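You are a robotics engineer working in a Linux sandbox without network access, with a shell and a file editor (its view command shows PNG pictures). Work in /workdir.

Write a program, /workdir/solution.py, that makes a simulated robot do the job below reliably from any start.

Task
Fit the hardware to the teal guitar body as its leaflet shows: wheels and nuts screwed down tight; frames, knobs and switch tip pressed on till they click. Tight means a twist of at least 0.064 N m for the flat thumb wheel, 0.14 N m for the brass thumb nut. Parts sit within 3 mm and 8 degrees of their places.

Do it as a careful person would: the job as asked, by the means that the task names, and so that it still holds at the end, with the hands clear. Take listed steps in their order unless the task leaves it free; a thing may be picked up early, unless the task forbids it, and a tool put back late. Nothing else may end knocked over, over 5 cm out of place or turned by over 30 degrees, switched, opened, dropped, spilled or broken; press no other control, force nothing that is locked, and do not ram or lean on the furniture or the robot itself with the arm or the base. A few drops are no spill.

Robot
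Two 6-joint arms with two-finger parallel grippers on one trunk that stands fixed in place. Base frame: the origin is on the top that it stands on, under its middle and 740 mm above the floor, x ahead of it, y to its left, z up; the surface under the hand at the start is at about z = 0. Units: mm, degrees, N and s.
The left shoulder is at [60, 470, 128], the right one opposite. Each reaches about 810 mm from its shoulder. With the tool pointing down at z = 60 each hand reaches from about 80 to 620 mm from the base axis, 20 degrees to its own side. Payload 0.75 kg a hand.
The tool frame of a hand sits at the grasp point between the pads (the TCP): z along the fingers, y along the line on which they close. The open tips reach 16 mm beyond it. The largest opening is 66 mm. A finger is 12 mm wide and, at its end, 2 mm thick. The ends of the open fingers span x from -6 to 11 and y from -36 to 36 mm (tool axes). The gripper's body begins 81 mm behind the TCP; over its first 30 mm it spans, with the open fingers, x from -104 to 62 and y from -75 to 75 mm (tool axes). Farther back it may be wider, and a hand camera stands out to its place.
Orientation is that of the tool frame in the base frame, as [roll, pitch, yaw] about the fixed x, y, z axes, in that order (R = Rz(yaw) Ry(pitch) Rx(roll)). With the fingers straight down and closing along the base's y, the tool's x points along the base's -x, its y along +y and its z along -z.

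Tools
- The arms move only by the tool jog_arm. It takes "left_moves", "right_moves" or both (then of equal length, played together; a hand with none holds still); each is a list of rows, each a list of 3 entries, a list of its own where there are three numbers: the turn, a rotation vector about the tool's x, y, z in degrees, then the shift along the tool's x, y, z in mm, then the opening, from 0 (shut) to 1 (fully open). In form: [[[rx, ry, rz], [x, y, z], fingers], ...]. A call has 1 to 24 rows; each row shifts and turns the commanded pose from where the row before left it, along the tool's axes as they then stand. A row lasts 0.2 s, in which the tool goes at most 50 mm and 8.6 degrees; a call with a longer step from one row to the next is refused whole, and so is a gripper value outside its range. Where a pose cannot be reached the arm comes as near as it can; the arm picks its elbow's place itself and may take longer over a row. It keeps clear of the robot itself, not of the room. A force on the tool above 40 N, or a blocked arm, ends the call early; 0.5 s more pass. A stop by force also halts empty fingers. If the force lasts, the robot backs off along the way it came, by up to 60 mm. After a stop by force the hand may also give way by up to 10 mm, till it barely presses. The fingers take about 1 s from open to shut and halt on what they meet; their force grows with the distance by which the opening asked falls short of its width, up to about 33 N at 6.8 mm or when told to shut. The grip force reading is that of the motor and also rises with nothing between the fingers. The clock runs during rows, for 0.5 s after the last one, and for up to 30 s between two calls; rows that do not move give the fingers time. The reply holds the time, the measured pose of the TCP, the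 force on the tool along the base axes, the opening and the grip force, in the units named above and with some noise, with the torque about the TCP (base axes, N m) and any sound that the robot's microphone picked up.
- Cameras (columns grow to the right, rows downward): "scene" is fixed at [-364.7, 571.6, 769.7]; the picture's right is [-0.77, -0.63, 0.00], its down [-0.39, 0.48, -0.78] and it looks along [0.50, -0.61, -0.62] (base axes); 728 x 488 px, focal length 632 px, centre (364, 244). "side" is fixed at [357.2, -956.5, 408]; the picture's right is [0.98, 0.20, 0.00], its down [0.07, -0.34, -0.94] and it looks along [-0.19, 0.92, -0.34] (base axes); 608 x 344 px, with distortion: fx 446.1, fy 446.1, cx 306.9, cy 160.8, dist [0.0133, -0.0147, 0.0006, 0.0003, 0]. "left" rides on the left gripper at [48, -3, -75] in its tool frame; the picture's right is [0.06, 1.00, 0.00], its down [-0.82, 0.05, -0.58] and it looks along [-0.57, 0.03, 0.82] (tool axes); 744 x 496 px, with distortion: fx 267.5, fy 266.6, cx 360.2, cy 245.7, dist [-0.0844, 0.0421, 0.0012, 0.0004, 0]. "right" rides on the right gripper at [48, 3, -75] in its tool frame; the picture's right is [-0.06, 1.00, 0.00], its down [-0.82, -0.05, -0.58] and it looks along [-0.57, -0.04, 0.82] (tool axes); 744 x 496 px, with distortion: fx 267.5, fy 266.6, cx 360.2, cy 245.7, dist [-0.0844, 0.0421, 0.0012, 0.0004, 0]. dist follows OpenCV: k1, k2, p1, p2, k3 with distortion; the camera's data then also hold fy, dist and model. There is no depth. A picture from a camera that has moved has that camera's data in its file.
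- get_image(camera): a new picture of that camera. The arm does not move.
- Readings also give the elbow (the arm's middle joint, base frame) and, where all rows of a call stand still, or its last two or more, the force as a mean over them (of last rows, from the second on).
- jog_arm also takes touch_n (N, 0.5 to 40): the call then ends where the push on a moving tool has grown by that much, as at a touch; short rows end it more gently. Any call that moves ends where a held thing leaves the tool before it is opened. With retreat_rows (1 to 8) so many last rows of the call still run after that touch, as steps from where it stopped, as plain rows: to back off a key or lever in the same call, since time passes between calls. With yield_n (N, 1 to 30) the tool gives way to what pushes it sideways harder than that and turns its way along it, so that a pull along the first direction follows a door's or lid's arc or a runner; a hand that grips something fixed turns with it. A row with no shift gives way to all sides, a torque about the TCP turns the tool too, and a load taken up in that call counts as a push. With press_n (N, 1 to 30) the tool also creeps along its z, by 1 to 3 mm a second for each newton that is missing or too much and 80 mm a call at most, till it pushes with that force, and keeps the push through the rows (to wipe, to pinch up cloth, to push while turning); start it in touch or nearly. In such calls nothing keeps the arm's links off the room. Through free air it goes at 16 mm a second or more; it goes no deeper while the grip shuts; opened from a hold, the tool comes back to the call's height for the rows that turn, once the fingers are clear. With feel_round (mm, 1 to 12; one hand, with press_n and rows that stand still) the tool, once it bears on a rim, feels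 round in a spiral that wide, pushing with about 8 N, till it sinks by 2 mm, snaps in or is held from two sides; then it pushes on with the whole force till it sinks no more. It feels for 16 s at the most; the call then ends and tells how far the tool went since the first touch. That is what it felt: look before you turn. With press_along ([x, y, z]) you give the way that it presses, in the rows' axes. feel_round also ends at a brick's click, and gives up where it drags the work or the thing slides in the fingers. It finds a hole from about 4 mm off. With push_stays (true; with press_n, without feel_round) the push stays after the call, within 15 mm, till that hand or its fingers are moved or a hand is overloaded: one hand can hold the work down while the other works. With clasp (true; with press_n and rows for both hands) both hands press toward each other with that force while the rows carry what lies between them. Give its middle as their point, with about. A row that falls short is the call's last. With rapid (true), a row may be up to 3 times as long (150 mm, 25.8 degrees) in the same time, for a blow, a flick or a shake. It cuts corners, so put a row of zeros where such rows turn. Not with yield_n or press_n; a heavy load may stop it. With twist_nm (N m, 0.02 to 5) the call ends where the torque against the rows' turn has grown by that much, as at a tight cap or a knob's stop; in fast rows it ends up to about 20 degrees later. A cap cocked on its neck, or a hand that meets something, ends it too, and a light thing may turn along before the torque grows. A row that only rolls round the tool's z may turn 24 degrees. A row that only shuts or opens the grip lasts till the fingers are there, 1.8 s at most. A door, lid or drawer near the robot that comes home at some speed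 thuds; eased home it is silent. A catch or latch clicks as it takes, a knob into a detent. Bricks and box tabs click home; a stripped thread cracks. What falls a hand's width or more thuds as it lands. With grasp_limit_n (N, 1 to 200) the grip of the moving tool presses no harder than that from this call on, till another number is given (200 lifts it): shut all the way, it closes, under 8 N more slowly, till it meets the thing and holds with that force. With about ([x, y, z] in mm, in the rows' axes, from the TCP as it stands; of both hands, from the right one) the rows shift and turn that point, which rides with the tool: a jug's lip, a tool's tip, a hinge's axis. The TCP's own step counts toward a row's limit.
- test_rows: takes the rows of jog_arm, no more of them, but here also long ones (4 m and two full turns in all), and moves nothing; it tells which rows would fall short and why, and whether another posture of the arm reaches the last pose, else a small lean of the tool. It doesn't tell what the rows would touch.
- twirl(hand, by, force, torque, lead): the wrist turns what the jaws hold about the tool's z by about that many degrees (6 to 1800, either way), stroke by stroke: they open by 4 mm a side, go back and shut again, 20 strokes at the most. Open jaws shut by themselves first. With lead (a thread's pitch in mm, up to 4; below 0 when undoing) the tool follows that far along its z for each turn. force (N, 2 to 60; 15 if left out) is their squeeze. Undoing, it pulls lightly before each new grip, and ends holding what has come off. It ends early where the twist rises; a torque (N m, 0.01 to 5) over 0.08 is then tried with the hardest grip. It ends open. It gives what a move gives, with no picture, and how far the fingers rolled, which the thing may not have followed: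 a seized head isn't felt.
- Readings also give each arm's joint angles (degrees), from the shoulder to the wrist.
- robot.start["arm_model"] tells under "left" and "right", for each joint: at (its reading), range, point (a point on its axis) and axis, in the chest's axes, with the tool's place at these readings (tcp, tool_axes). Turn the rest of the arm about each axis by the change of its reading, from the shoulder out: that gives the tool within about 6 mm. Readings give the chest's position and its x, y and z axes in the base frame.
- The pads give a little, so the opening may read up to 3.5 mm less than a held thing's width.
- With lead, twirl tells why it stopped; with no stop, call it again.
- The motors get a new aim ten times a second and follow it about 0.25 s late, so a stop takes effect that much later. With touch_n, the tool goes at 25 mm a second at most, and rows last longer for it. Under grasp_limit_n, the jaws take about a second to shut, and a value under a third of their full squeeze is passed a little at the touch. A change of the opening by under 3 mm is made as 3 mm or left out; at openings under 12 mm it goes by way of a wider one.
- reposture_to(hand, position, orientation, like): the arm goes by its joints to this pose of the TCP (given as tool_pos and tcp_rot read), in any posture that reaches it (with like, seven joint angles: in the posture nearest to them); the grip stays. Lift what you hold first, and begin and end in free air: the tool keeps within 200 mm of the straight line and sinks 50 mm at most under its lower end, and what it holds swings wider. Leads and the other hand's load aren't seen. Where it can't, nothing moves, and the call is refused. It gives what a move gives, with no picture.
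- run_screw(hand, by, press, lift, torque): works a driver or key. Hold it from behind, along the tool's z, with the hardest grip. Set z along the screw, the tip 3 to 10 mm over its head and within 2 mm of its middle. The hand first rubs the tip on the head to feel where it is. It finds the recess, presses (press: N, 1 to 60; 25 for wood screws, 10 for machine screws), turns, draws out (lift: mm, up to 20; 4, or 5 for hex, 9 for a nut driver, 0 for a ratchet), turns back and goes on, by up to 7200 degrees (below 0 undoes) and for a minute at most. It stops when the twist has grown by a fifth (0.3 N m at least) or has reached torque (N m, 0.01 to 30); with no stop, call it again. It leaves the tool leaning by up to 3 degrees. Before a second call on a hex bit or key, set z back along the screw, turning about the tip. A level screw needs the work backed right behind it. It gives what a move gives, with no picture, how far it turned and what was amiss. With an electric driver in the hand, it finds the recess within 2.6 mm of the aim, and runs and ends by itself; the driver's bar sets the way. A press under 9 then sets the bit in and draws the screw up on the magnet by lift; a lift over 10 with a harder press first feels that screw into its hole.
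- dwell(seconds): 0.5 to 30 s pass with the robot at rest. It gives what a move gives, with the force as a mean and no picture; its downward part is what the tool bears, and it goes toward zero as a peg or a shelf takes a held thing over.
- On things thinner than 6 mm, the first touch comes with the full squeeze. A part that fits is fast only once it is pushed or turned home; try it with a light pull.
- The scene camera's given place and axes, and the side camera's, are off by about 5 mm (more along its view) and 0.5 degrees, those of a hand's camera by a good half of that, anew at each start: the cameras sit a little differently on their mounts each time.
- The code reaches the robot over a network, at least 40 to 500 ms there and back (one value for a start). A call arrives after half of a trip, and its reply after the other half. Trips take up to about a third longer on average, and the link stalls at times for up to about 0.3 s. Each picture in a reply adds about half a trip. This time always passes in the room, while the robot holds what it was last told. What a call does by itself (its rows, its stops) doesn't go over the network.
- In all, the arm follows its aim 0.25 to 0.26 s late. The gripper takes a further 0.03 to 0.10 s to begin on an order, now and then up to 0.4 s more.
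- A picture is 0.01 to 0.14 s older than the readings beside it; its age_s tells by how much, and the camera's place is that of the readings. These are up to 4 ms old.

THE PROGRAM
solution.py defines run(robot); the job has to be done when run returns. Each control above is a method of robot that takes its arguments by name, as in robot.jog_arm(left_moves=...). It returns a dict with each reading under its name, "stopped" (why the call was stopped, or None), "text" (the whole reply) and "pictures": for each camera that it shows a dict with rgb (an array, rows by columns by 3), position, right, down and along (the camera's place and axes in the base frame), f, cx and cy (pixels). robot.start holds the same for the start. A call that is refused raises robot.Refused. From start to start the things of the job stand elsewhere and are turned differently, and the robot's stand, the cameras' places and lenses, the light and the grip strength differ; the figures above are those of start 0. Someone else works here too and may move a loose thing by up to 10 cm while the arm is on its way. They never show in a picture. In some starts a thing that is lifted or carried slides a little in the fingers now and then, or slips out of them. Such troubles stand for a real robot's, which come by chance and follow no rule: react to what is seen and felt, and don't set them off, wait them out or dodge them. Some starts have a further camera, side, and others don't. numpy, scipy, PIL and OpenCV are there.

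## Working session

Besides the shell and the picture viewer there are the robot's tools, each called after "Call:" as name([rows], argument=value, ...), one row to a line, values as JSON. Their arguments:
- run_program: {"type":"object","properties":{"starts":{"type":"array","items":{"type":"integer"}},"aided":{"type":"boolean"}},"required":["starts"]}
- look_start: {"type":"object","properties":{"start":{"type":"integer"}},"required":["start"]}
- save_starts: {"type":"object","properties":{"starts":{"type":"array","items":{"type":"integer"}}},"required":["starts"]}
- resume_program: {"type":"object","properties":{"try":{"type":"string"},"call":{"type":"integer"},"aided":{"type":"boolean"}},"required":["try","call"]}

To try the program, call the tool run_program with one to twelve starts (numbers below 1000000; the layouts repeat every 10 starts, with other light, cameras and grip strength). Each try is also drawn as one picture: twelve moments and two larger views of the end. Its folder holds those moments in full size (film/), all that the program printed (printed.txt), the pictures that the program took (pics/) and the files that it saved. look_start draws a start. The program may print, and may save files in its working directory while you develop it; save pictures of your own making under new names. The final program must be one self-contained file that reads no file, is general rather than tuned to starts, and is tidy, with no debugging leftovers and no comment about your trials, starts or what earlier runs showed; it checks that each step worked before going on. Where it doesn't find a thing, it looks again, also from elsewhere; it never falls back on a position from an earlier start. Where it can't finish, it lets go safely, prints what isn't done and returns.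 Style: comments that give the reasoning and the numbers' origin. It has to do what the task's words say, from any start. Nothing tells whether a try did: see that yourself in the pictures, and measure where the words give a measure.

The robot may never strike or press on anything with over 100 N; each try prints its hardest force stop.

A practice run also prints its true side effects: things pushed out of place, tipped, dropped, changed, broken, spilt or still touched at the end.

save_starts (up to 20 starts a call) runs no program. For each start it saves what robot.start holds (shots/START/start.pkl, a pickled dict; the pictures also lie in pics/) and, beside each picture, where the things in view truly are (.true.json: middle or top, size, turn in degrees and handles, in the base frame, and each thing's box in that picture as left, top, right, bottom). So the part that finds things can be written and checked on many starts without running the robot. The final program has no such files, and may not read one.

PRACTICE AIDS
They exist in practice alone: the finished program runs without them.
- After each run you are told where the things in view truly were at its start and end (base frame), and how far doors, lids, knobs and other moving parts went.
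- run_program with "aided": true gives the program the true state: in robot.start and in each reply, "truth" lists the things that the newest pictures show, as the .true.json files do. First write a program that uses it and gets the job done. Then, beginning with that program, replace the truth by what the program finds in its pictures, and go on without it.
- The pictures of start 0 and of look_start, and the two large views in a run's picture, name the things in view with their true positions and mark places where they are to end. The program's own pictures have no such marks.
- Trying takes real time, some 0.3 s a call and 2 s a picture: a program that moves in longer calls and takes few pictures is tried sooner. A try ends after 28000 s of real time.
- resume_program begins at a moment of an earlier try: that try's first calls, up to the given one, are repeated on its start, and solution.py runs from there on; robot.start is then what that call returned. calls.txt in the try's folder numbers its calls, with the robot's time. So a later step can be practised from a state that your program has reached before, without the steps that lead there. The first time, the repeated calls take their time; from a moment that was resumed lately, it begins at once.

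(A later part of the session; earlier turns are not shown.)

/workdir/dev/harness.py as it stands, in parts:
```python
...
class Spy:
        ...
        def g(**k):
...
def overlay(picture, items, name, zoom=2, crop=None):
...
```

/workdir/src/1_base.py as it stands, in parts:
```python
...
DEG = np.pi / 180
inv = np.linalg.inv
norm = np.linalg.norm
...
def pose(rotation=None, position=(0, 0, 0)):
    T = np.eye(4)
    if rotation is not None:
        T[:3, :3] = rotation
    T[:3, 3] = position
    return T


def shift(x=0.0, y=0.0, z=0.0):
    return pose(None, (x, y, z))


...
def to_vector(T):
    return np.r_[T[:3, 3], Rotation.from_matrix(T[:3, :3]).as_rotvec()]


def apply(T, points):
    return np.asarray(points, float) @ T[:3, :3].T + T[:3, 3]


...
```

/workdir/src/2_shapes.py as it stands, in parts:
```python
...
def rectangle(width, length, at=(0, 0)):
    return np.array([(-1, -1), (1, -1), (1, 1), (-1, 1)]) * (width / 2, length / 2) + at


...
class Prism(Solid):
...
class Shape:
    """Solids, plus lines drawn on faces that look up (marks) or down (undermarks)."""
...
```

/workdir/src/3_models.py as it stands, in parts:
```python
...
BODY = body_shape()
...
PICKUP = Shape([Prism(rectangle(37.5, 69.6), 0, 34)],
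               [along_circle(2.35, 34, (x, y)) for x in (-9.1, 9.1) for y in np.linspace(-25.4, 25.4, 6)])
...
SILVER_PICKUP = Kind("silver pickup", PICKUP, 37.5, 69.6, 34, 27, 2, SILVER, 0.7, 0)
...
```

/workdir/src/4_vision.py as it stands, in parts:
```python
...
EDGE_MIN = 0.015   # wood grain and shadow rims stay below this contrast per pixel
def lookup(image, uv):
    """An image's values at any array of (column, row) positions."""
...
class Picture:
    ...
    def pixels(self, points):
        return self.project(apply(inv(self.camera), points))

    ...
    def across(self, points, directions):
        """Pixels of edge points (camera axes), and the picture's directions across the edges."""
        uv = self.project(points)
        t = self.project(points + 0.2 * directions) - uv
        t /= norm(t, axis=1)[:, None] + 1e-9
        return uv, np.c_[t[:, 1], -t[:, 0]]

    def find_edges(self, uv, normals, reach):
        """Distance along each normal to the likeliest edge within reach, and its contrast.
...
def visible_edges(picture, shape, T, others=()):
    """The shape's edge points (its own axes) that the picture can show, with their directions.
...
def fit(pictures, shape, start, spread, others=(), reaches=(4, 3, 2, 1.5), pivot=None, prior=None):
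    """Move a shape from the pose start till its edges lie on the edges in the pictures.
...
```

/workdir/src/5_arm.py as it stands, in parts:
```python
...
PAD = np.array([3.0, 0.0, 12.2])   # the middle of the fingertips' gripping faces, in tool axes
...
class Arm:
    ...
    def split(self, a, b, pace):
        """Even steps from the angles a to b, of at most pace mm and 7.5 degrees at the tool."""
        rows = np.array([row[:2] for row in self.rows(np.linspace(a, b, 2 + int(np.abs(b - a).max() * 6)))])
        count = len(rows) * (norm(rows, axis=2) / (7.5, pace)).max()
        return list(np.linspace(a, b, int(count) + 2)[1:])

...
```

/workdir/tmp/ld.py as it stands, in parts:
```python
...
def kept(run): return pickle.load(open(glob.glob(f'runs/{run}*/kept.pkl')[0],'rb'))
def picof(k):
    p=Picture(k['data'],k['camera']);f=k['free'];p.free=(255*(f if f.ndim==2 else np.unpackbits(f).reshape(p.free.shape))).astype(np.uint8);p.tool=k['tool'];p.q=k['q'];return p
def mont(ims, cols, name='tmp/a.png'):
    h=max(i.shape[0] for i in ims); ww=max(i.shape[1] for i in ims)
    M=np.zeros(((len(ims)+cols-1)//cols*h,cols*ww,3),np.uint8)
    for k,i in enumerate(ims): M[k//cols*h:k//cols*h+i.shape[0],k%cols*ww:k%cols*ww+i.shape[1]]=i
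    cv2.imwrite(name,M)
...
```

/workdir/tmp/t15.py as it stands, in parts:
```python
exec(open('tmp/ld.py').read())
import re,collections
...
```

```bash
cd /workdir && grep -h "pull" runs/024*/notes.txt | cut -d' ' -f2- | tr -s ' ' | tr '\n' ';'; echo; p(){ echo "#### $1"; awk -v a=$2 -v b=$3 '{n=substr($1,2)+0} n>=a&&n<=b' runs/024_start$1/notes.txt | grep -v "rack\|cand" | cut -c1-170; }; p 55 545 590; p 59 500 530; p 32 605 640
```

```text
pull 7.0 [-1.77 -2.6 0.99] [ -0.3 0.9 -16.5];pull 7.0 [-1.57 -1.41 0.13] [ 1.3 0.5 -12.3];pull 6.5 [-2.3 -1. 0.52] [ 0.3 2. -17. ];pull 7.0 [-2.86 -1.79 0.27] [ -1.2 0. -15.3];pull 7.0 [-1.41 -2.35 0.54] [ -3. -3.8 -17.2];pull 7.0 [-2.78 -3.02 0.23] [ -4.1 -6.2 -13.7];pull 6.3 [-2.32 -1.24 0.41] [ 0.4 -0.4 -15.8];pull 7.0 [-4.98 -2.87 0.77] [ -5.8 -3.8 -16.2];pull 7.0 [-1.87 -2.34 -0.18] [ 0.1 -0.1 -14.8];pull 7.0 [-2.65 -1.89 0.33] [ -3.2 -3.6 -14.4];pull 6.6 [-0.71 -0.61 0. ] [ 0.2 2.1 -17.7];pull 7.0 [-4.08 -2.2 0.07] [ -5.6 -2.7 -15.5];pull 7.0 [-1.68 -2.6 0.23] [ -1.5 -3.6 -16.1];pull 7.0 [-0.52 -0.46 0.1 ] [ -4.8 -4.7 -13. ];pull 6.6 [-0.92 -1.34 1.83] [ -1.1 -1.3 -17.3];pull 6.4 [-2.77 -2.23 0.51] [ -0.9 -0.9 -19.2];pull 7.0 [-2.76 -1.79 0.42] [ -1.6 0.1 -14.4];pull 7.0 [-0.1 -0.1 0.2] [ 2. 2.5 -15.6];pull 7.0 [-2.71 -2.93 0.25] [ -5.2 -3.9 -15.9];pull 6.5 [-1.9 -1.81 0.87] [ -2.6 -1.3 -18.1];pull 7.0 [-3.25 -2.07 0.57] [ -1.8 -0.4 -15.3];pull 7.0 [-1.57 -1.64 0.65] [ -0.7 -1. -16.4];pull 7.0 [-2.09 -2.01 0.64] [ -1. -2.8 -14.1];pull 6.3 [-1.98 -1.86 1.96] [ -1.1 -0.9 -16.4];pull 6.3 [-2.15 -2.05 0.25] [ 0.4 1.6 -17.2];pull 7.0 [-4.73 -3.04 0.61] [ -2.7 -1.1 -16.3];pull 7.0 [-2.32 -3.8 0.19] [ -1.8 -2.3 -14.6];pull 7.0 [-0.93 -1.1 0.39] [ -0.5 0.6 -13.7];pull 6.4 [-2.25 -2.15 0.49] [ -0.2 -0.4 -17.1];pull 7.0 [-5.24 -3.38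 0.58] [ -4.8 -5.3 -16.9];pull 7.0 [-2.6 -3.01 0.12] [ -1.1 -1. -16.6];pull 7.0 [-1.36 -1.4 0.07] [ 2.2 2.1 -13.3];pull 6.6 [-2.31 -1.96 0.54] [ -1.5 0.8 -18.2];pull 7.0 [-2.42 -1.11 0.45] [ 0.1 -0.4 -12.7];
#### 55
[545] at grip [0.44 0.32 0.17]
[546] shut 17.6 [-0.28  0.37 -0.94]
[549] in hand (-0.02 -0.05 -0.00|-0.06 0.37 0.00) 0.98 47 w 17.6
[549]   body (0.41 -0.03 0.03|0.04 -0.11 -0.09) 0.94 233
[551] in hand (-0.06 -0.07 0.08|-0.09 0.38 0.00) 0.96 94 w 17.6
[551]   body (0.10 -0.30 -0.04|-0.03 -0.00 -0.00) 0.91 229
[553] in hand (-0.06 -0.08 0.07|-0.07 0.47 0.00) 0.96 141 w 17.6
[553]   body (-0.21 0.15 -0.25|0.03 0.04 0.01) 0.93 211
[556] hover [ 0.04 -0.14  2.05]
[557]     lower 6.6 [-0.11 -0.3  -2.2 ] [-0.7 -1.8  6.2]
[560]     lower 6.6 [-0.04  0.01 -2.26] [-0.21 -0.21  8.54]
[560] lowered [-0.15 -0.29 -2.26] of 2.8 T[296.0, -155.0] yaw 96.0 tilt 0 z [63.0, 75.0]
[563] pull 6.6 [-0.92 -1.34  1.83] [ -1.1  -1.3 -17.3]
[563] TROUBLE it has not caught its thread
[565]   <  row 5: the held thing left the tool [cmd=meas]
[565] TROUBLE stopped in row 5 (right hand): the held thing left the tool
[569] ===== 8 thumb nut  
[570]   body (-2.47 -1.54 -0.30|-0.29 -0.32 -0.31) 0.93 202
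[570] inspect (-0.09 -0.51 4.20|0.46 0.46 0.00) 1.02 73 T[292.0, -157.0] yaw -40.0 tilt 0 z [63.0, 75.0]
[573]   body (0.06 -0.53 -0.56|-0.23 -0.36 -0.10) 0.87 192
[573] regrip [  2.8   -1.29 -30.68] T[292.0, -157.0] yaw -40.0 tilt 0 z [63.0, 75.0]
[577]   again [-0.32  0.3   0.  ]
[581] pull 6.4 [-2.77 -2.23  0.51] [ -0.9  -0.9 -19.2]
[586]   body (-3.18 -2.79 0.07|0.07 0.02 -0.40) 0.9 155
[586] regrip [-1.9  -3.42 -1.43] T[289.0, -160.0] yaw 4.0 tilt 0 z [62.0, 74.0]
#### 59
[502] in hand (0.21 -0.07 0.74|0.12 0.60 -0.00) 0.92 48 w 18.0
[502]   body (1.41 -0.22 -0.53|-0.00 0.04 -0.05) 0.89 286
[504] in hand (0.20 -0.08 0.78|0.07 0.72 -0.00) 0.88 96 w 18.0
[504]   body (-0.46 0.01 -0.10|0.08 -0.00 -0.03) 0.85 275
[506] in hand (0.15 -0.08 0.88|0.08 0.71 -0.00) 0.85 144 w 18.0
[506]   body (0.16 0.02 0.02|-0.03 -0.02 0.01) 0.86 265
[509] hover [-0.27  0.99  2.78]
[510]     lower 6.5 [-0.47 -0.09 -2.72] [-2.7 -1.   6.3]
[512]     lower 6.5 [ 0.05  0.07 -2.89] [-0.11  0.64  6.61]
[512] lowered [-0.43 -0.02 -2.89] of 2.8 T[294.0, -155.0] yaw -73.0 tilt 0 z [63.0, 75.0]
[515] pull 6.3 [-1.98 -1.86  1.96] [ -1.1  -0.9 -16.4]
[515] TROUBLE it has not caught its thread
[517]   <  row 5: the held thing left the tool [cmd=meas]
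[517] TROUBLE stopped in row 5 (right hand): the held thing left the tool
[521] ===== 8 thumb nut  
[522]   body (-2.56 0.50 -0.60|0.16 -0.00 -0.35) 0.91 188
[522] inspect (-0.23 -0.23 3.95|0.19 0.30 0.00) 0.97 71 T[292.0, -156.0] yaw 139.0 tilt 0 z [63.0, 75.0]
[525]   body (0.50 -0.24 -0.80|0.21 -0.07 -0.04) 0.84 165
[525] regrip [  1.34  -0.96 -26.27] T[292.0, -156.0] yaw 139.0 tilt 0 z [63.0, 75.0]
[529]   again [-0.31 -0.85 -0.33]
#### 32
[628]   <  about=[6.83 0.   0.  ] row 2: the held thing left the tool [cmd=meas]
[628] TROUBLE stopped in row 2 (right hand): the held thing left the tool
[632] ===== 8 thumb nut  
[633]   body (-2.09 -1.42 -0.17|0.09 -0.02 -0.07) 0.88 218
[633] inspect (-0.50 -0.04 1.42|1.06 -0.88 -0.00) 1.02 60 T[292.0, -156.0] yaw -125.0 tilt 0 z [57.0, 69.0]
[636]   body (1.36 0.50 -0.53|0.07 -0.13 -0.08) 0.83 173
[636] regrip [  0.27  -1.28 -27.29] T[292.0, -156.0] yaw -125.0 tilt 0 z [57.0, 69.0]
```

```bash
cd /workdir && p(){ echo "#### $1"; awk -v a=$2 -v b=$3 '{n=substr($1,2)+0} n>=a&&n<=b' runs/024_start$1/notes.txt | grep -v "rack\|cand" | cut -c1-170; }; p 32 142 178; p 33 142 160; p 64 140 158; p 59 728 790
```

```text
#### 32
[142] shut 37.4 [-0.5   1.25 -0.04]
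[145] in hand (-0.03 0.07 -0.34|0.34 -1.62 -0.08) 0.81 271 w 37.4
[145]   body (1.35 -0.94 -0.75|0.11 0.14 -0.01) 0.97 271
[147] in hand (-0.03 0.03 -0.25|0.59 -1.57 -0.01) 0.78 540 w 37.4
[147]   body (-0.03 0.09 0.49|0.03 -0.01 -0.01) 0.98 211
[149] in hand (-0.02 0.03 -0.27|0.43 -1.58 -0.03) 0.78 810 w 37.4
[149]   body (0.08 -0.26 -0.26|-0.01 -0.03 0.02) 0.98 199
[152] hover [0.19 0.2  4.52]
[153]     lower 7.0 [ 0.17 -0.53 -3.39] [ 0.5 -1.   1.3]
[155]     lower 7.0 [ 3.16  0.78 -9.52] [-2.3   3.95  4.44]
[157]     lower 7.0 [  1.64  -0.49 -12.53] [-4.66  4.79  6.76]
[159]     lower 7.0 [ -0.    -0.08 -12.74] [-3.57  3.55  7.45]
[159] lowered [  4.96  -0.31 -12.74] of 17.7 T[342.0, 28.0] yaw -90.0 tilt 14 z [24.0, 74.0]
[159] TROUBLE it did not go onto its place
[161] ===== 0 silver pickup held 
[163] in hand (0.79 -0.02 -2.21|0.04 14.41 -0.14) 0.99 275 w 37.4
[163]   body (-0.15 0.32 -0.47|0.11 0.15 -0.02) 0.97 269
[165] in hand (0.76 -0.03 -2.16|0.02 14.55 -0.14) 0.94 550 w 37.4
[165]   body (0.50 -0.11 -0.12|-0.06 -0.27 0.06) 0.81 218
[167] in hand (0.77 -0.03 -2.17|-0.01 14.62 -0.14) 0.92 825 w 37.4
[167]   body (-0.02 0.15 -0.55|0.04 -0.07 -0.05) 0.72 225
[170] hover [1.01 0.65 2.34]
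[171]     lower 7.0 [-0.07  0.56 -4.58] [-0.7  0.4  1.1]
[172]     lower 7.0 [ -0.29   0.05 -11.19] [ 0.9 -0.8  1.2]
[173]     lower 7.0 [  0.01  -0.32 -17.51] [ 1.3 -2.2  5.1]
[175]     lower 7.0 [  0.01  -0.23 -17.81] [0.69 1.01 7.34]
[175] lowered [ -0.34   0.05 -17.81] of 17.7 T[339.0, 28.0] yaw -90.0 tilt 0 z [24.0, 58.0]
#### 33
[142] shut 37.3 [ 1.2   1.36 -1.17]
[145] in hand (-0.46 0.06 -0.21|-0.16 -1.57 0.05) 0.82 269 w 37.3
[145]   body (-0.16 -1.27 -0.45|0.19 0.07 0.04) 0.97 297
[147] in hand (-0.45 0.04 -0.21|-0.21 -1.55 -0.02) 0.81 538 w 37.3
[147]   body (-0.09 0.27 -0.04|-0.02 -0.01 0.01) 0.99 233
[149] in hand (-0.43 0.03 -0.21|-0.15 -1.50 -0.01) 0.81 807 w 37.3
[149]   body (0.04 -0.04 0.07|-0.00 0.00 0.04) 0.98 173
[153] hover [-0.18  0.09 -2.26]
[154]     lower 7.0 [ 2.52 -0.36 -9.49] [ 7.6 -9.   5.9]
[156]     lower 7.0 [  1.27   0.06 -12.52] [-2.21  1.63  9.97]
[158]     lower 7.0 [  0.29  -0.18 -12.63] [-0.63 -0.29 12.72]
[158] lowered [  4.09  -0.48 -12.63] of 17.7 T[341.0, 27.0] yaw -90.0 tilt 16 z [24.0, 75.0]
[158] TROUBLE it did not go onto its place
[160] ===== 0 silver pickup held 
#### 64
[142] at grip [0.91 0.24 0.16]
[143] shut 37.3 [ 1.01 -0.09 -0.23]
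[147] in hand (0.07 0.12 -0.08|0.09 -0.78 0.27) 0.82 250 w 37.3
[147]   body (-1.13 -0.84 -0.23|0.16 0.39 -0.07) 0.98 220
[149] in hand (0.10 0.09 -0.11|0.17 -0.80 0.20) 0.81 500 w 37.3
[149]   body (0.17 0.08 0.12|-0.08 -0.04 -0.02) 0.99 189
[151] in hand (0.12 0.10 -0.13|0.22 -0.68 0.22) 0.81 750 w 37.3
[151]   body (-0.10 -0.12 0.01|0.06 0.07 -0.02) 0.99 189
[152] hover [-0.81  0.75  2.95]
[153]     lower 7.0 [ 1.54 -0.04 -2.43] [ 1.4 -2.3  1.7]
[156]     lower 7.0 [-5.4   0.07 -7.86] [ 1.33 -2.53  5.7 ]
[156] lowered [-3.86  0.03 -7.86] of 17.7 T[341.0, 28.0] yaw -89.0 tilt 9 z [31.0, 76.0]
[156] TROUBLE it did not go onto its place
[158] ===== 0 silver pickup held 
#### 59
[730] spot (0.63 0.26 -0.51|-0.07 -0.02 0.00) z 13.4 1.28 73 T[504.0, 258.0] yaw -111.0 tilt 0 z [14.0, 17.0]
[732] spot (-0.15 0.32 -0.18|0.07 0.01 -0.00) z 13.2 1.21 73 T[504.0, 258.0] yaw -111.0 tilt 0 z [14.0, 17.0]
[735] at grip [-0.33  0.51  0.25]
[736] shut 33.3 [-1.63  0.69 -2.48]
[739] in hand (0.04 0.04 0.51|0.09 0.24 -0.01) 0.92 59 w 33.3
[739]   body (1.50 2.26 -0.77|-0.17 0.38 -0.01) 0.87 103
[741] in hand (0.01 0.04 0.56|0.10 0.23 -0.01) 0.9 118 w 33.3
[741]   body (0.47 0.17 -0.22|-0.23 0.12 -0.14) 0.83 93
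[743] in hand (0.04 0.05 0.47|0.07 0.24 -0.00) 0.89 177 w 33.3
[743]   body (-0.27 0.13 0.04|-0.14 -0.09 -0.04) 0.86 97
[744] hover [ 0.14 -0.02  3.47]
[745]     lower 7.0 [ 0.69 -0.72 -0.36] [ 1.3 -0.3  7. ]
[747]     lower 7.0 [ 0.43 -0.65 -0.63] [-0.03 -0.11  8.27]
[748]   <  press_n=5 feel_round=3 press_along=[ 0.09 -0.01  1.  ] the left went: [-3.0, 5.4, -5.0] | row 10: sank [cmd=meas]
[748] felt [-2.81  4.69 -5.45] [0.1  1.31 7.05]
[748] lowered [-2.81  4.69 -5.45] of 7.5 T[426.0, 84.0] yaw -23.0 tilt 2 z [43.0, 47.0]
[748] TROUBLE it did not go onto its place
[750] ===== 10 switch ring held 
[752] in hand (-4.68 0.00 0.36|0.08 0.26 -0.01) 0.76 55 w 31.5
[752]   body (-0.39 -0.33 -0.86|0.05 -0.11 0.10) 0.85 117
[754] in hand (-3.93 0.02 -1.14|0.11 2.18 -0.02) 0.75 110 w 31.5
[754]   body (0.33 0.35 0.18|-0.25 0.41 -0.02) 0.87 98
[756] in hand (-4.12 0.04 -0.85|0.05 1.97 -0.02) 0.81 165 w 31.5
[756]   body (0.12 0.22 -0.05|-0.13 0.06 -0.01) 0.91 103
[759] hover [0.13 0.32 2.03]
[761]     lower 7.0 [-1.78  2.36 -0.15] [-1.72  1.54  7.18]
[762]     lower 7.0 [-0.14  0.95 -3.87] [-2.4  3.2  7. ]
[764]     lower 7.0 [-0.12  0.53 -3.99] [ 1.09 -0.48  6.72]
[764] lowered [-0.26  1.48 -3.99] of 7.5 T[426.0, 84.0] yaw -24.0 tilt 6 z [43.0, 51.0]
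[764] TROUBLE it did not go onto its place
[766] ===== 10 switch ring held 
[768] in hand (0.27 -0.08 -0.99|-0.16 -3.34 0.05) 0.68 56 w 31.5
[768]   body (-0.19 -0.38 -0.54|0.17 0.19 0.16) 0.84 114
[770] in hand (0.18 -0.03 -0.77|-0.16 -3.97 0.03) 0.75 114 w 31.5
[770]   body (0.22 0.10 -0.48|-0.32 0.23 -0.08) 0.85 94
[772] in hand (0.07 -0.02 -0.59|-0.08 -4.33 0.02) 0.8 171 w 31.5
[772]   body (-0.05 0.09 -0.03|-0.31 -0.08 -0.14) 0.87 95
[773] hover [0.56 0.12 2.64]
[775]     lower 7.0 [-0.39 -0.1   1.61] [ 1.2  -1.12  9.16]
[776]   <  press_n=5 feel_round=3 press_along=[ 0.05 -0.01  1.  ] the left went: [1.7, 0.6, -5.1] | row 10: sank [cmd=meas]
[776] felt [ 0.62  1.37 -3.78] [-3.35  3.27  7.31]
[778]     lower 7.0 [ 0.07 -0.35 -3.42] [ 4.71 -4.58 10.08]
[778] lowered [ 0.69  1.02 -3.42] of 7.5 T[427.0, 83.0] yaw -24.0 tilt 2 z [43.0, 48.0]
[782]   body (0.01 0.54 -0.99|0.17 0.16 0.15) 0.87 145
[782] inspect (-0.18 0.32 0.94|-1.00 -2.15 0.00) 0.89 73 T[427.0, 83.0] yaw -24.0 tilt 0 z [42.0, 45.0]
[782] ===== 11 pickguard  
[783] plan pickguard left 0.3 (542.1 350.7 13.8|-0.0 -0.2 -21.1) tool (541.0 347.9 28.0|0.2 -0.0 -111.1) fit 
[785] spot (0.11 0.61 -1.93|-0.12 -0.06 -0.04) z 11.7 1.03 154 T[540.0, 356.0] yaw -111.0 tilt 0 z [14.0, 17.0]
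[787] spot (-0.04 -0.19 0.13|-0.16 -0.08 -0.04) z 11.7 1.05 154 T[540.0, 356.0] yaw -111.0 tilt 0 z [14.0, 17.0]
```

```bash
cd /workdir && cat > tmp/t17.py <<'P'
exec(open('tmp/ld.py').read())
ims=[]
for a in sys.argv[2:]:
    s,n=a.split('@'); run=f'{sys.argv[1]}_start{s}'; n=int(n)
    k=[k for k in kept(run) if k['n']==n][0]; p=picof(k)
    kind=SILVER_PICKUP; Z=2; c=(222,40,522,300)
    im=overlay(p,[],'',Z)
    for shape,T,o in ((kind.shape,k['P'],[]),(BODY,k['B'],[(kind.shape,k['P'])])):
        pts,d=visible_edges(p,shape,T,o); C=inv(p.camera)@T
        uv,nn=p.across(apply(C,pts),d@C[:3,:3].T); miss,cc=p.find_edges(uv,nn,2)
        for (u,v),ok in zip((uv+.5)*Z-.5,(cc>EDGE_MIN)&(abs(miss)<1)): cv2.circle(im,(int(u*8),int(v*8)),6,(0,255,0) if ok else (0,0,255),-1,cv2.LINE_AA,3)
    im=im[0:350*Z,220*Z:500*Z]
    cv2.putText(im,a,(4,16),0,.55,(0,255,255),1); ims.append(im)
mont(ims,3)
P
python3 tmp/t17.py 024 32@149 33@149 64@151 32@163 32@167 32@145
```

```text
(no output)
```

View /workdir/tmp/a.png

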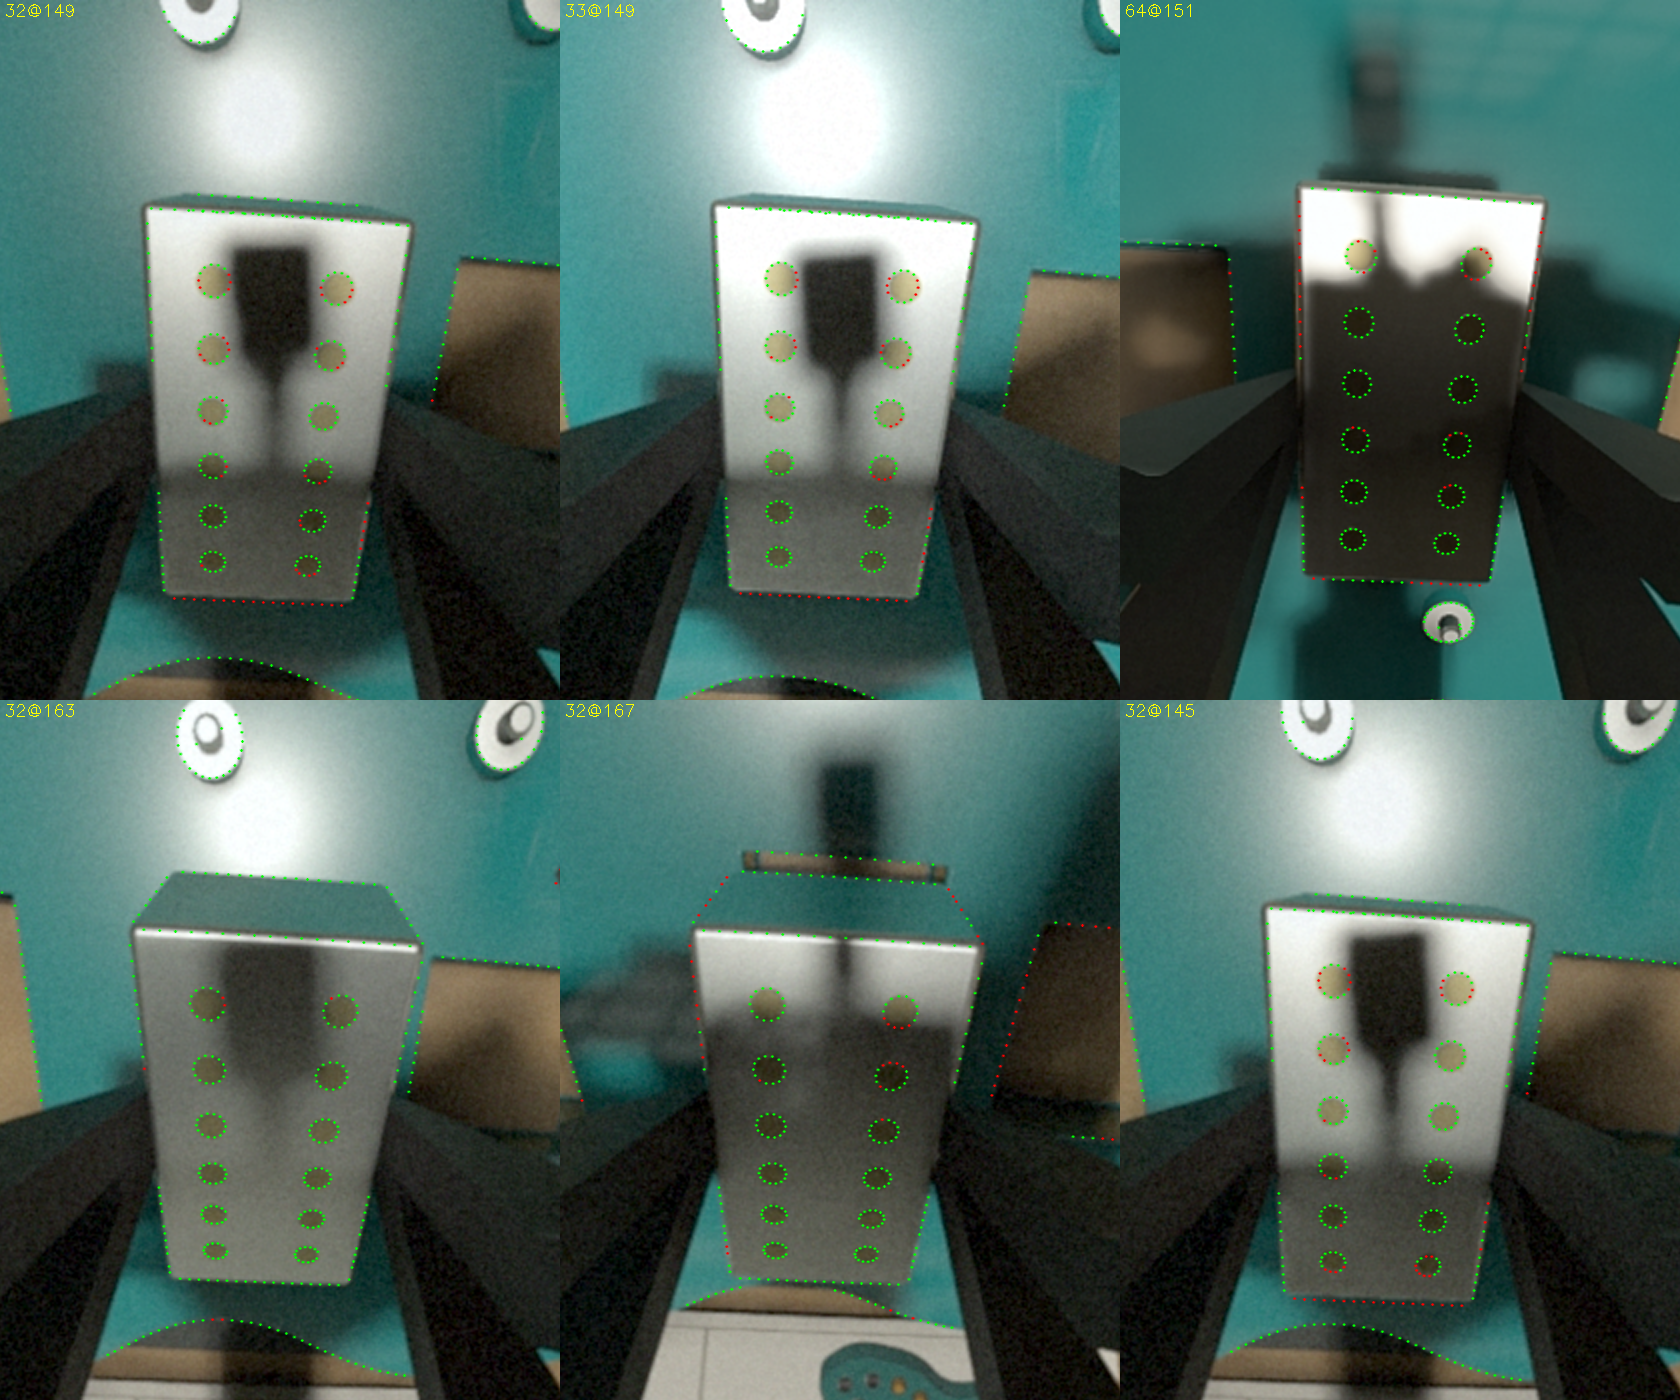

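```bash
cd /workdir && cat > tmp/t18.py <<'P'
exec(open('tmp/ld.py').read())
import re
POLES=Shape([Prism(rectangle(37.5, 69.6), 0, 34,'')],PICKUP.marks)
POLES.solids[0].edges=''
rows=[]
for run in [r.split('/')[1] for r in sorted(glob.glob('runs/02[34]_*/kept.pkl'))]:
    txt=open(f'runs/{run}/notes.txt').read()
    steps=[(int(m.group(1)),int(m.group(2))) for m in re.finditer(r'\[(\d+)\] ===== (\d+)',txt)]
    for k in kept(run):
        if k['tag']!='align': continue
        i=[s for n,s in steps if n<=k['n']][-1]
        if i>1: break
        p=picof(k); T=k['P']; piv=k['tool']@shift(*PAD)
        f=fit([p],POLES,T,(2,.5,2,.01,.05,.02),(),(3,2,1.5,1.5),pivot=piv)
        eye=apply(inv(f.pose),p.camera[:3,3]); s=np.sign(eye[1]); out=[]
        for y,z in((s*34.8,34),(-s*34.8,34),(s*34.8,0)):
            # profile of gradient along the part's y
            ys=np.arange(-3,3.01,.1); pts=np.array([[(x,y+np.sign(y)*d,z) for d in ys] for x in np.linspace(-12,12,13)])
            prof=lookup(p.fine,p.pixels(apply(f.pose,pts))).mean(0); g=norm(np.gradient(prof,axis=0),axis=1)*10
            pk=[j for j in range(1,len(g)-1) if g[j]>g[j-1] and g[j]>=g[j+1] and g[j]>8]
            out.append(' '.join('%.1f(%d)'%(ys[j],g[j]) for j in sorted(sorted(pk,key=lambda j:-g[j])[:2])))
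        d=to_vector(inv(piv)@f.pose@inv(T)@piv); foot=(f.pose@inv(T)@T)[:3,3]-T[:3,3]
        print(i,run[9:],k['n'],'%.2f'%f.support,'dx %.1f dz %.1f p %.1f foot %.1f'%(d[0],d[2],d[4]/DEG,foot@k['tool'][:3,0]),'eye %.0f'%abs(eye[1]),'| near',out[0],'| far',out[1],'| foot',out[2] if abs(eye[1])>36 else '')
P
python3 tmp/t18.py | sort -s -k1,1 | awk 'NR%2==0'
```

```text
0 30 150 0.64 dx 0.8 dz -1.5 p 1.0 foot 1.2 eye 6 | near -0.6(293) 0.5(75) | far -0.6(42) 0.4(37) | foot 
0 32 149 0.93 dx 0.7 dz -0.9 p 2.9 foot 2.1 eye 39 | near -0.1(368) 2.0(209) | far -0.2(49) | foot -1.9(263) 1.0(167)
0 32 165 0.92 dx -0.2 dz 0.3 p -0.1 foot -0.2 eye 59 | near -0.7(188) 0.1(332) | far -0.2(24) 0.1(25) | foot 0.3(60) 2.1(54)
0 33 150 0.96 dx 0.3 dz -0.4 p 0.4 foot 0.4 eye 42 | near -0.2(235) 0.7(63) | far -0.1(46) 0.1(46) | foot -2.1(48) 1.1(134)
0 34 149 0.86 dx 0.9 dz -1.1 p 1.3 foot 1.4 eye 34 | near -0.6(388) 0.8(202) | far -1.0(27) 2.3(32) | foot 
0 37 148 0.99 dx -0.3 dz 0.4 p -0.7 foot -0.6 eye 43 | near -0.2(207) 0.6(48) | far 0.0(38) | foot -2.6(34) 1.0(56)
0 39 176 0.96 dx 0.8 dz -0.9 p 2.9 foot 2.1 eye 39 | near -0.2(463) 1.7(268) | far -1.5(9) -0.1(61) | foot -2.0(324) 0.7(212)
0 41 166 0.96 dx -0.2 dz 0.3 p -0.7 foot -0.5 eye 45 | near -0.2(201) 0.7(40) | far 0.0(25) | foot 0.6(34) 2.9(51)
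0 46 148 0.96 dx -0.2 dz 0.3 p -0.7 foot -0.5 eye 45 | near -0.2(205) 0.8(38) | far -1.3(8) 0.2(26) | foot 0.6(18) 2.9(17)
0 32 149 0.93 dx 0.7 dz -1.1 p 2.9 foot 2.1 eye 39 | near -0.1(364) 1.9(197) | far -0.1(41) | foot -2.0(252) 1.0(161)
0 32 167 0.93 dx -0.3 dz 0.4 p -0.4 foot -0.4 eye 56 | near -0.7(138) 0.1(351) | far 0.0(32) 2.3(26) | foot 0.5(43) 1.7(35)
0 33 149 0.94 dx 0.8 dz -1.1 p 2.6 foot 1.9 eye 39 | near -0.1(444) 1.8(300) | far -0.3(62) 0.0(64) | foot -1.8(316) 0.8(241)
0 33 166 0.96 dx -0.2 dz 0.2 p -0.1 foot -0.2 eye 59 | near -0.7(198) 0.1(409) | far -0.5(23) 1.5(11) | foot 0.2(89) 2.2(62)
0 41 149 0.95 dx -0.1 dz 0.3 p -0.6 foot -0.4 eye 49 | near -1.0(36) -0.2(196) | far -1.2(8) 0.1(25) | foot 0.4(30) 2.4(19)
0 55 150 0.96 dx -0.2 dz 0.4 p -0.5 foot -0.4 eye 41 | near -0.3(187) 2.1(39) | far -1.2(8) 0.0(27) | foot 0.4(30) 1.6(30)
0 58 151 0.95 dx -0.1 dz 0.0 p -0.1 foot -0.1 eye 88 | near 0.5(57) 1.6(32) | far  | foot 0.0(15)
0 59 178 0.98 dx 0.6 dz -0.9 p 1.8 foot 1.4 eye 37 | near -0.2(380) 1.3(205) | far -1.6(9) 0.0(53) | foot -1.4(272) 0.7(166)
0 60 149 0.74 dx 0.7 dz -1.8 p 0.7 foot 1.0 eye 4 | near -0.7(164) 0.4(63) | far -0.9(36) 0.1(34) | foot 
0 64 151 0.93 dx 0.7 dz -1.1 p 1.6 foot 1.4 eye 28 | near -0.5(381) 0.7(167) | far -0.8(20) 0.1(13) | foot 
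0 64 164 0.95 dx -0.3 dz 0.3 p -0.6 foot -0.5 eye 45 | near -1.2(125) 0.9(221) | far -0.5(27) -0.2(27) | foot 0.4(23)
1 30 214 0.93 dx -0.2 dz 0.2 p -0.6 foot -0.4 eye 16 | near -0.8(47) 0.2(106) | far -0.2(23) | foot 
1 32 195 0.60 dx -0.1 dz 0.0 p -0.7 foot -0.4 eye 13 | near -0.8(23) 0.1(70) | far -0.2(15) | foot 
1 33 180 0.65 dx -0.1 dz 0.1 p -0.7 foot -0.4 eye 12 | near -0.8(31) 0.1(110) | far -0.2(15) | foot 
1 33 197 0.75 dx 0.0 dz -0.2 p -0.7 foot -0.3 eye 1 | near -0.9(51) 0.1(117) | far -0.3(11) | foot 
1 34 180 0.93 dx -0.2 dz 0.2 p -0.8 foot -0.5 eye 15 | near -0.8(34) 0.2(110) | far -0.3(14) | foot 
1 37 210 0.78 dx -0.1 dz 0.1 p -0.5 foot -0.3 eye 10 | near -0.9(27) 0.1(121) | far -0.2(12) | foot 
1 39 213 0.85 dx 0.0 dz -0.0 p -0.1 foot -0.0 eye 2 | near -0.1(20) | far -0.9(39) -0.1(107) | foot 
1 41 194 0.82 dx -0.1 dz 0.0 p -0.7 foot -0.4 eye 12 | near -0.8(25) 0.1(83) | far -0.2(12) | foot 
1 46 181 0.99 dx 0.2 dz -0.3 p 0.0 foot 0.2 eye 74 | near  | far -1.5(37) -1.2(36) | foot 2.6(8)
1 32 195 0.57 dx -0.1 dz 0.0 p -0.7 foot -0.4 eye 14 | near -0.8(27) 0.1(71) | far -0.3(15) | foot 
1 33 213 0.63 dx -0.1 dz -0.1 p -1.0 foot -0.6 eye 11 | near -0.7(28) 0.1(97) | far -0.4(13) | foot 
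1 41 182 0.86 dx -0.1 dz 0.0 p -0.8 foot -0.4 eye 12 | near -0.8(25) 0.1(67) | far -0.3(15) | foot 
1 55 184 0.67 dx -0.1 dz 0.0 p -0.6 foot -0.3 eye 9 | near -0.8(24) 0.1(94) | far -0.2(13) | foot 
1 58 207 0.79 dx -0.1 dz 0.2 p -0.5 foot -0.4 eye 15 | near -0.7(34) 0.2(85) | far -0.1(26) | foot 
1 59 214 0.92 dx 0.0 dz -0.1 p -0.3 foot -0.1 eye 5 | near 0.0(8) | far -0.9(32) 0.0(93) | foot 
1 60 177 0.88 dx -0.1 dz 0.0 p -0.8 foot -0.4 eye 12 | near -0.8(25) 0.1(83) | far -0.3(16) | foot 
1 64 195 0.93 dx -0.1 dz 0.1 p -0.9 foot -0.5 eye 9 | near -0.8(29) 0.2(108) | far -0.3(10) | foot 
```

```bash
cd /workdir && for f in runs/02[34]_*/notes.txt; do awk '/===== 1 /{p=1} p&&/in hand/{c++; if(c==3){print $4,$6,$7,$9; exit}}' $f; done | tr '\n' ';'; echo; for f in runs/02[34]_*/notes.txt; do awk '/===== 0 /{p=1} p&&/in hand/{c++; if(c==3){print $4,$6,$7,$9; exit}}' $f; done | tr '\n' ';'; echo; p(){ echo "#### $1"; awk -v a=$2 -v b=$3 '{n=substr($1,2)+0} n>=a&&n<=b' runs/024_start$1/notes.txt | grep -v "rack\|cand" | cut -c1-170; }; p 32 612 632; grep -h "^\[131\]" runs/024_start64/notes.txt | grep "rack\|tip"; grep -h "^\[13[0-9]\]" runs/024_start55/notes.txt | grep "rack\|nut"; grep -h "seek\|cand thumb nut" runs/024_start55/notes.txt
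```

```text
(-0.24 0.11|-0.19 0.30 0.9;(-1.77 0.48|-0.23 -0.06 0.62;(0.33 0.68|-0.47 0.14 0.67;(-0.95 0.18|-0.04 0.13 0.86;(0.15 0.53|-0.17 -0.03 0.82;(-0.55 0.10|-0.20 0.09 0.89;(-1.33 -0.10|-0.07 -0.10 0.8;(-0.86 0.29|0.36 -0.16 0.75;(-1.68 0.27|-0.18 0.15 0.65;(0.22 0.60|-0.26 0.05 0.69;(-1.57 -0.08|0.08 0.07 0.86;(-0.48 0.11|-0.37 -0.31 0.76;(-2.20 3.53|0.64 1.49 0.77;(1.00 4.82|0.39 2.51 0.95;(-0.87 0.38|0.04 0.26 0.9;(0.04 0.50|-0.51 0.14 0.9;
(0.81 0.08|-0.14 -0.68 0.61;(-0.21 -0.49|0.08 -1.71 0.81;(0.32 -0.88|-0.11 1.36 0.77;(-0.26 -0.34|0.33 -0.18 0.79;(0.44 -0.75|0.31 -0.40 0.87;(0.35 -0.69|-0.83 -1.26 0.8;(-0.73 -1.11|0.58 0.62 0.89;(0.09 -0.33|-0.00 -0.26 0.87;(-0.02 -0.27|0.43 -1.58 0.78;(-0.43 -0.21|-0.15 -1.50 0.81;(-0.42 2.97|0.17 2.23 0.9;(0.64 -0.46|-0.43 -0.22 0.86;(-0.94 -0.01|-0.12 0.06 0.84;(-0.05 0.04|-0.20 -0.50 0.85;(-0.19 0.19|-0.30 -0.26 0.63;(0.12 -0.13|0.22 -0.68 0.81;
#### 32
[628]   <  about=[6.83 0.   0.  ] row 2: the held thing left the tool [cmd=meas]
[628] TROUBLE stopped in row 2 (right hand): the held thing left the tool
[632] ===== 8 thumb nut  
[131]    rack (406.5 -392.3 0.3|0.6 0.6 88.7) 0.9 4
[131]    rack (509.7 325.0 0.7|-0.2 -0.4 64.2) 0.85 4
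[131]    cand switch tip (177.2 278.0 12.3|89.9 0.0 160.5) 0.69 0.04 1.0 4
[131]    cand switch tip (364.4 -413.0 12.2|90.0 -0.0 -45.5) 0.72 0.35 2.0 3
[131]    rack (386.8 -367.6 0.2|1.0 0.1 89.3) 0.89 4
[131]    rack (436.2 287.9 -0.1|-0.2 0.3 91.6) 0.89 4
[131]    cand thumb nut (522.3 -181.7 0.1|0.1 0.0 -0.0) 0.73 0.12 4.2 4
[131] missing ['thumb nut']
[131]    cand thumb nut (522.3 -181.7 0.1|0.1 0.0 -0.0) 0.73 0.12 4.2 4
[484] seek bridge ['(147.8 -199.5 -0.8|-0.0 0.1 138.7)'] T[150.0, -199.0] yaw 139.0 tilt 0 z [0.0, 14.0]
[740] seek thumb nut [] T[332.0, -442.0] yaw 68.0 tilt 36 z [-2.0, 23.0] T[289.0, -160.0] yaw 74.0 tilt 0 z [57.0, 69.0]
[820]    cand thumb nut (330.8 -447.9 5.0|32.1 0.1 -102.9) 0.88 0.14 0.8 3
[820] seek thumb nut ['(330.8 -447.9 5.0|32.1 0.1 -102.9)'] T[332.0, -442.0] yaw 68.0 tilt 36 z [-2.0, 23.0] T[289.0, -160.0] yaw 74.0 tilt 0 z [57.0, 69.0]
```

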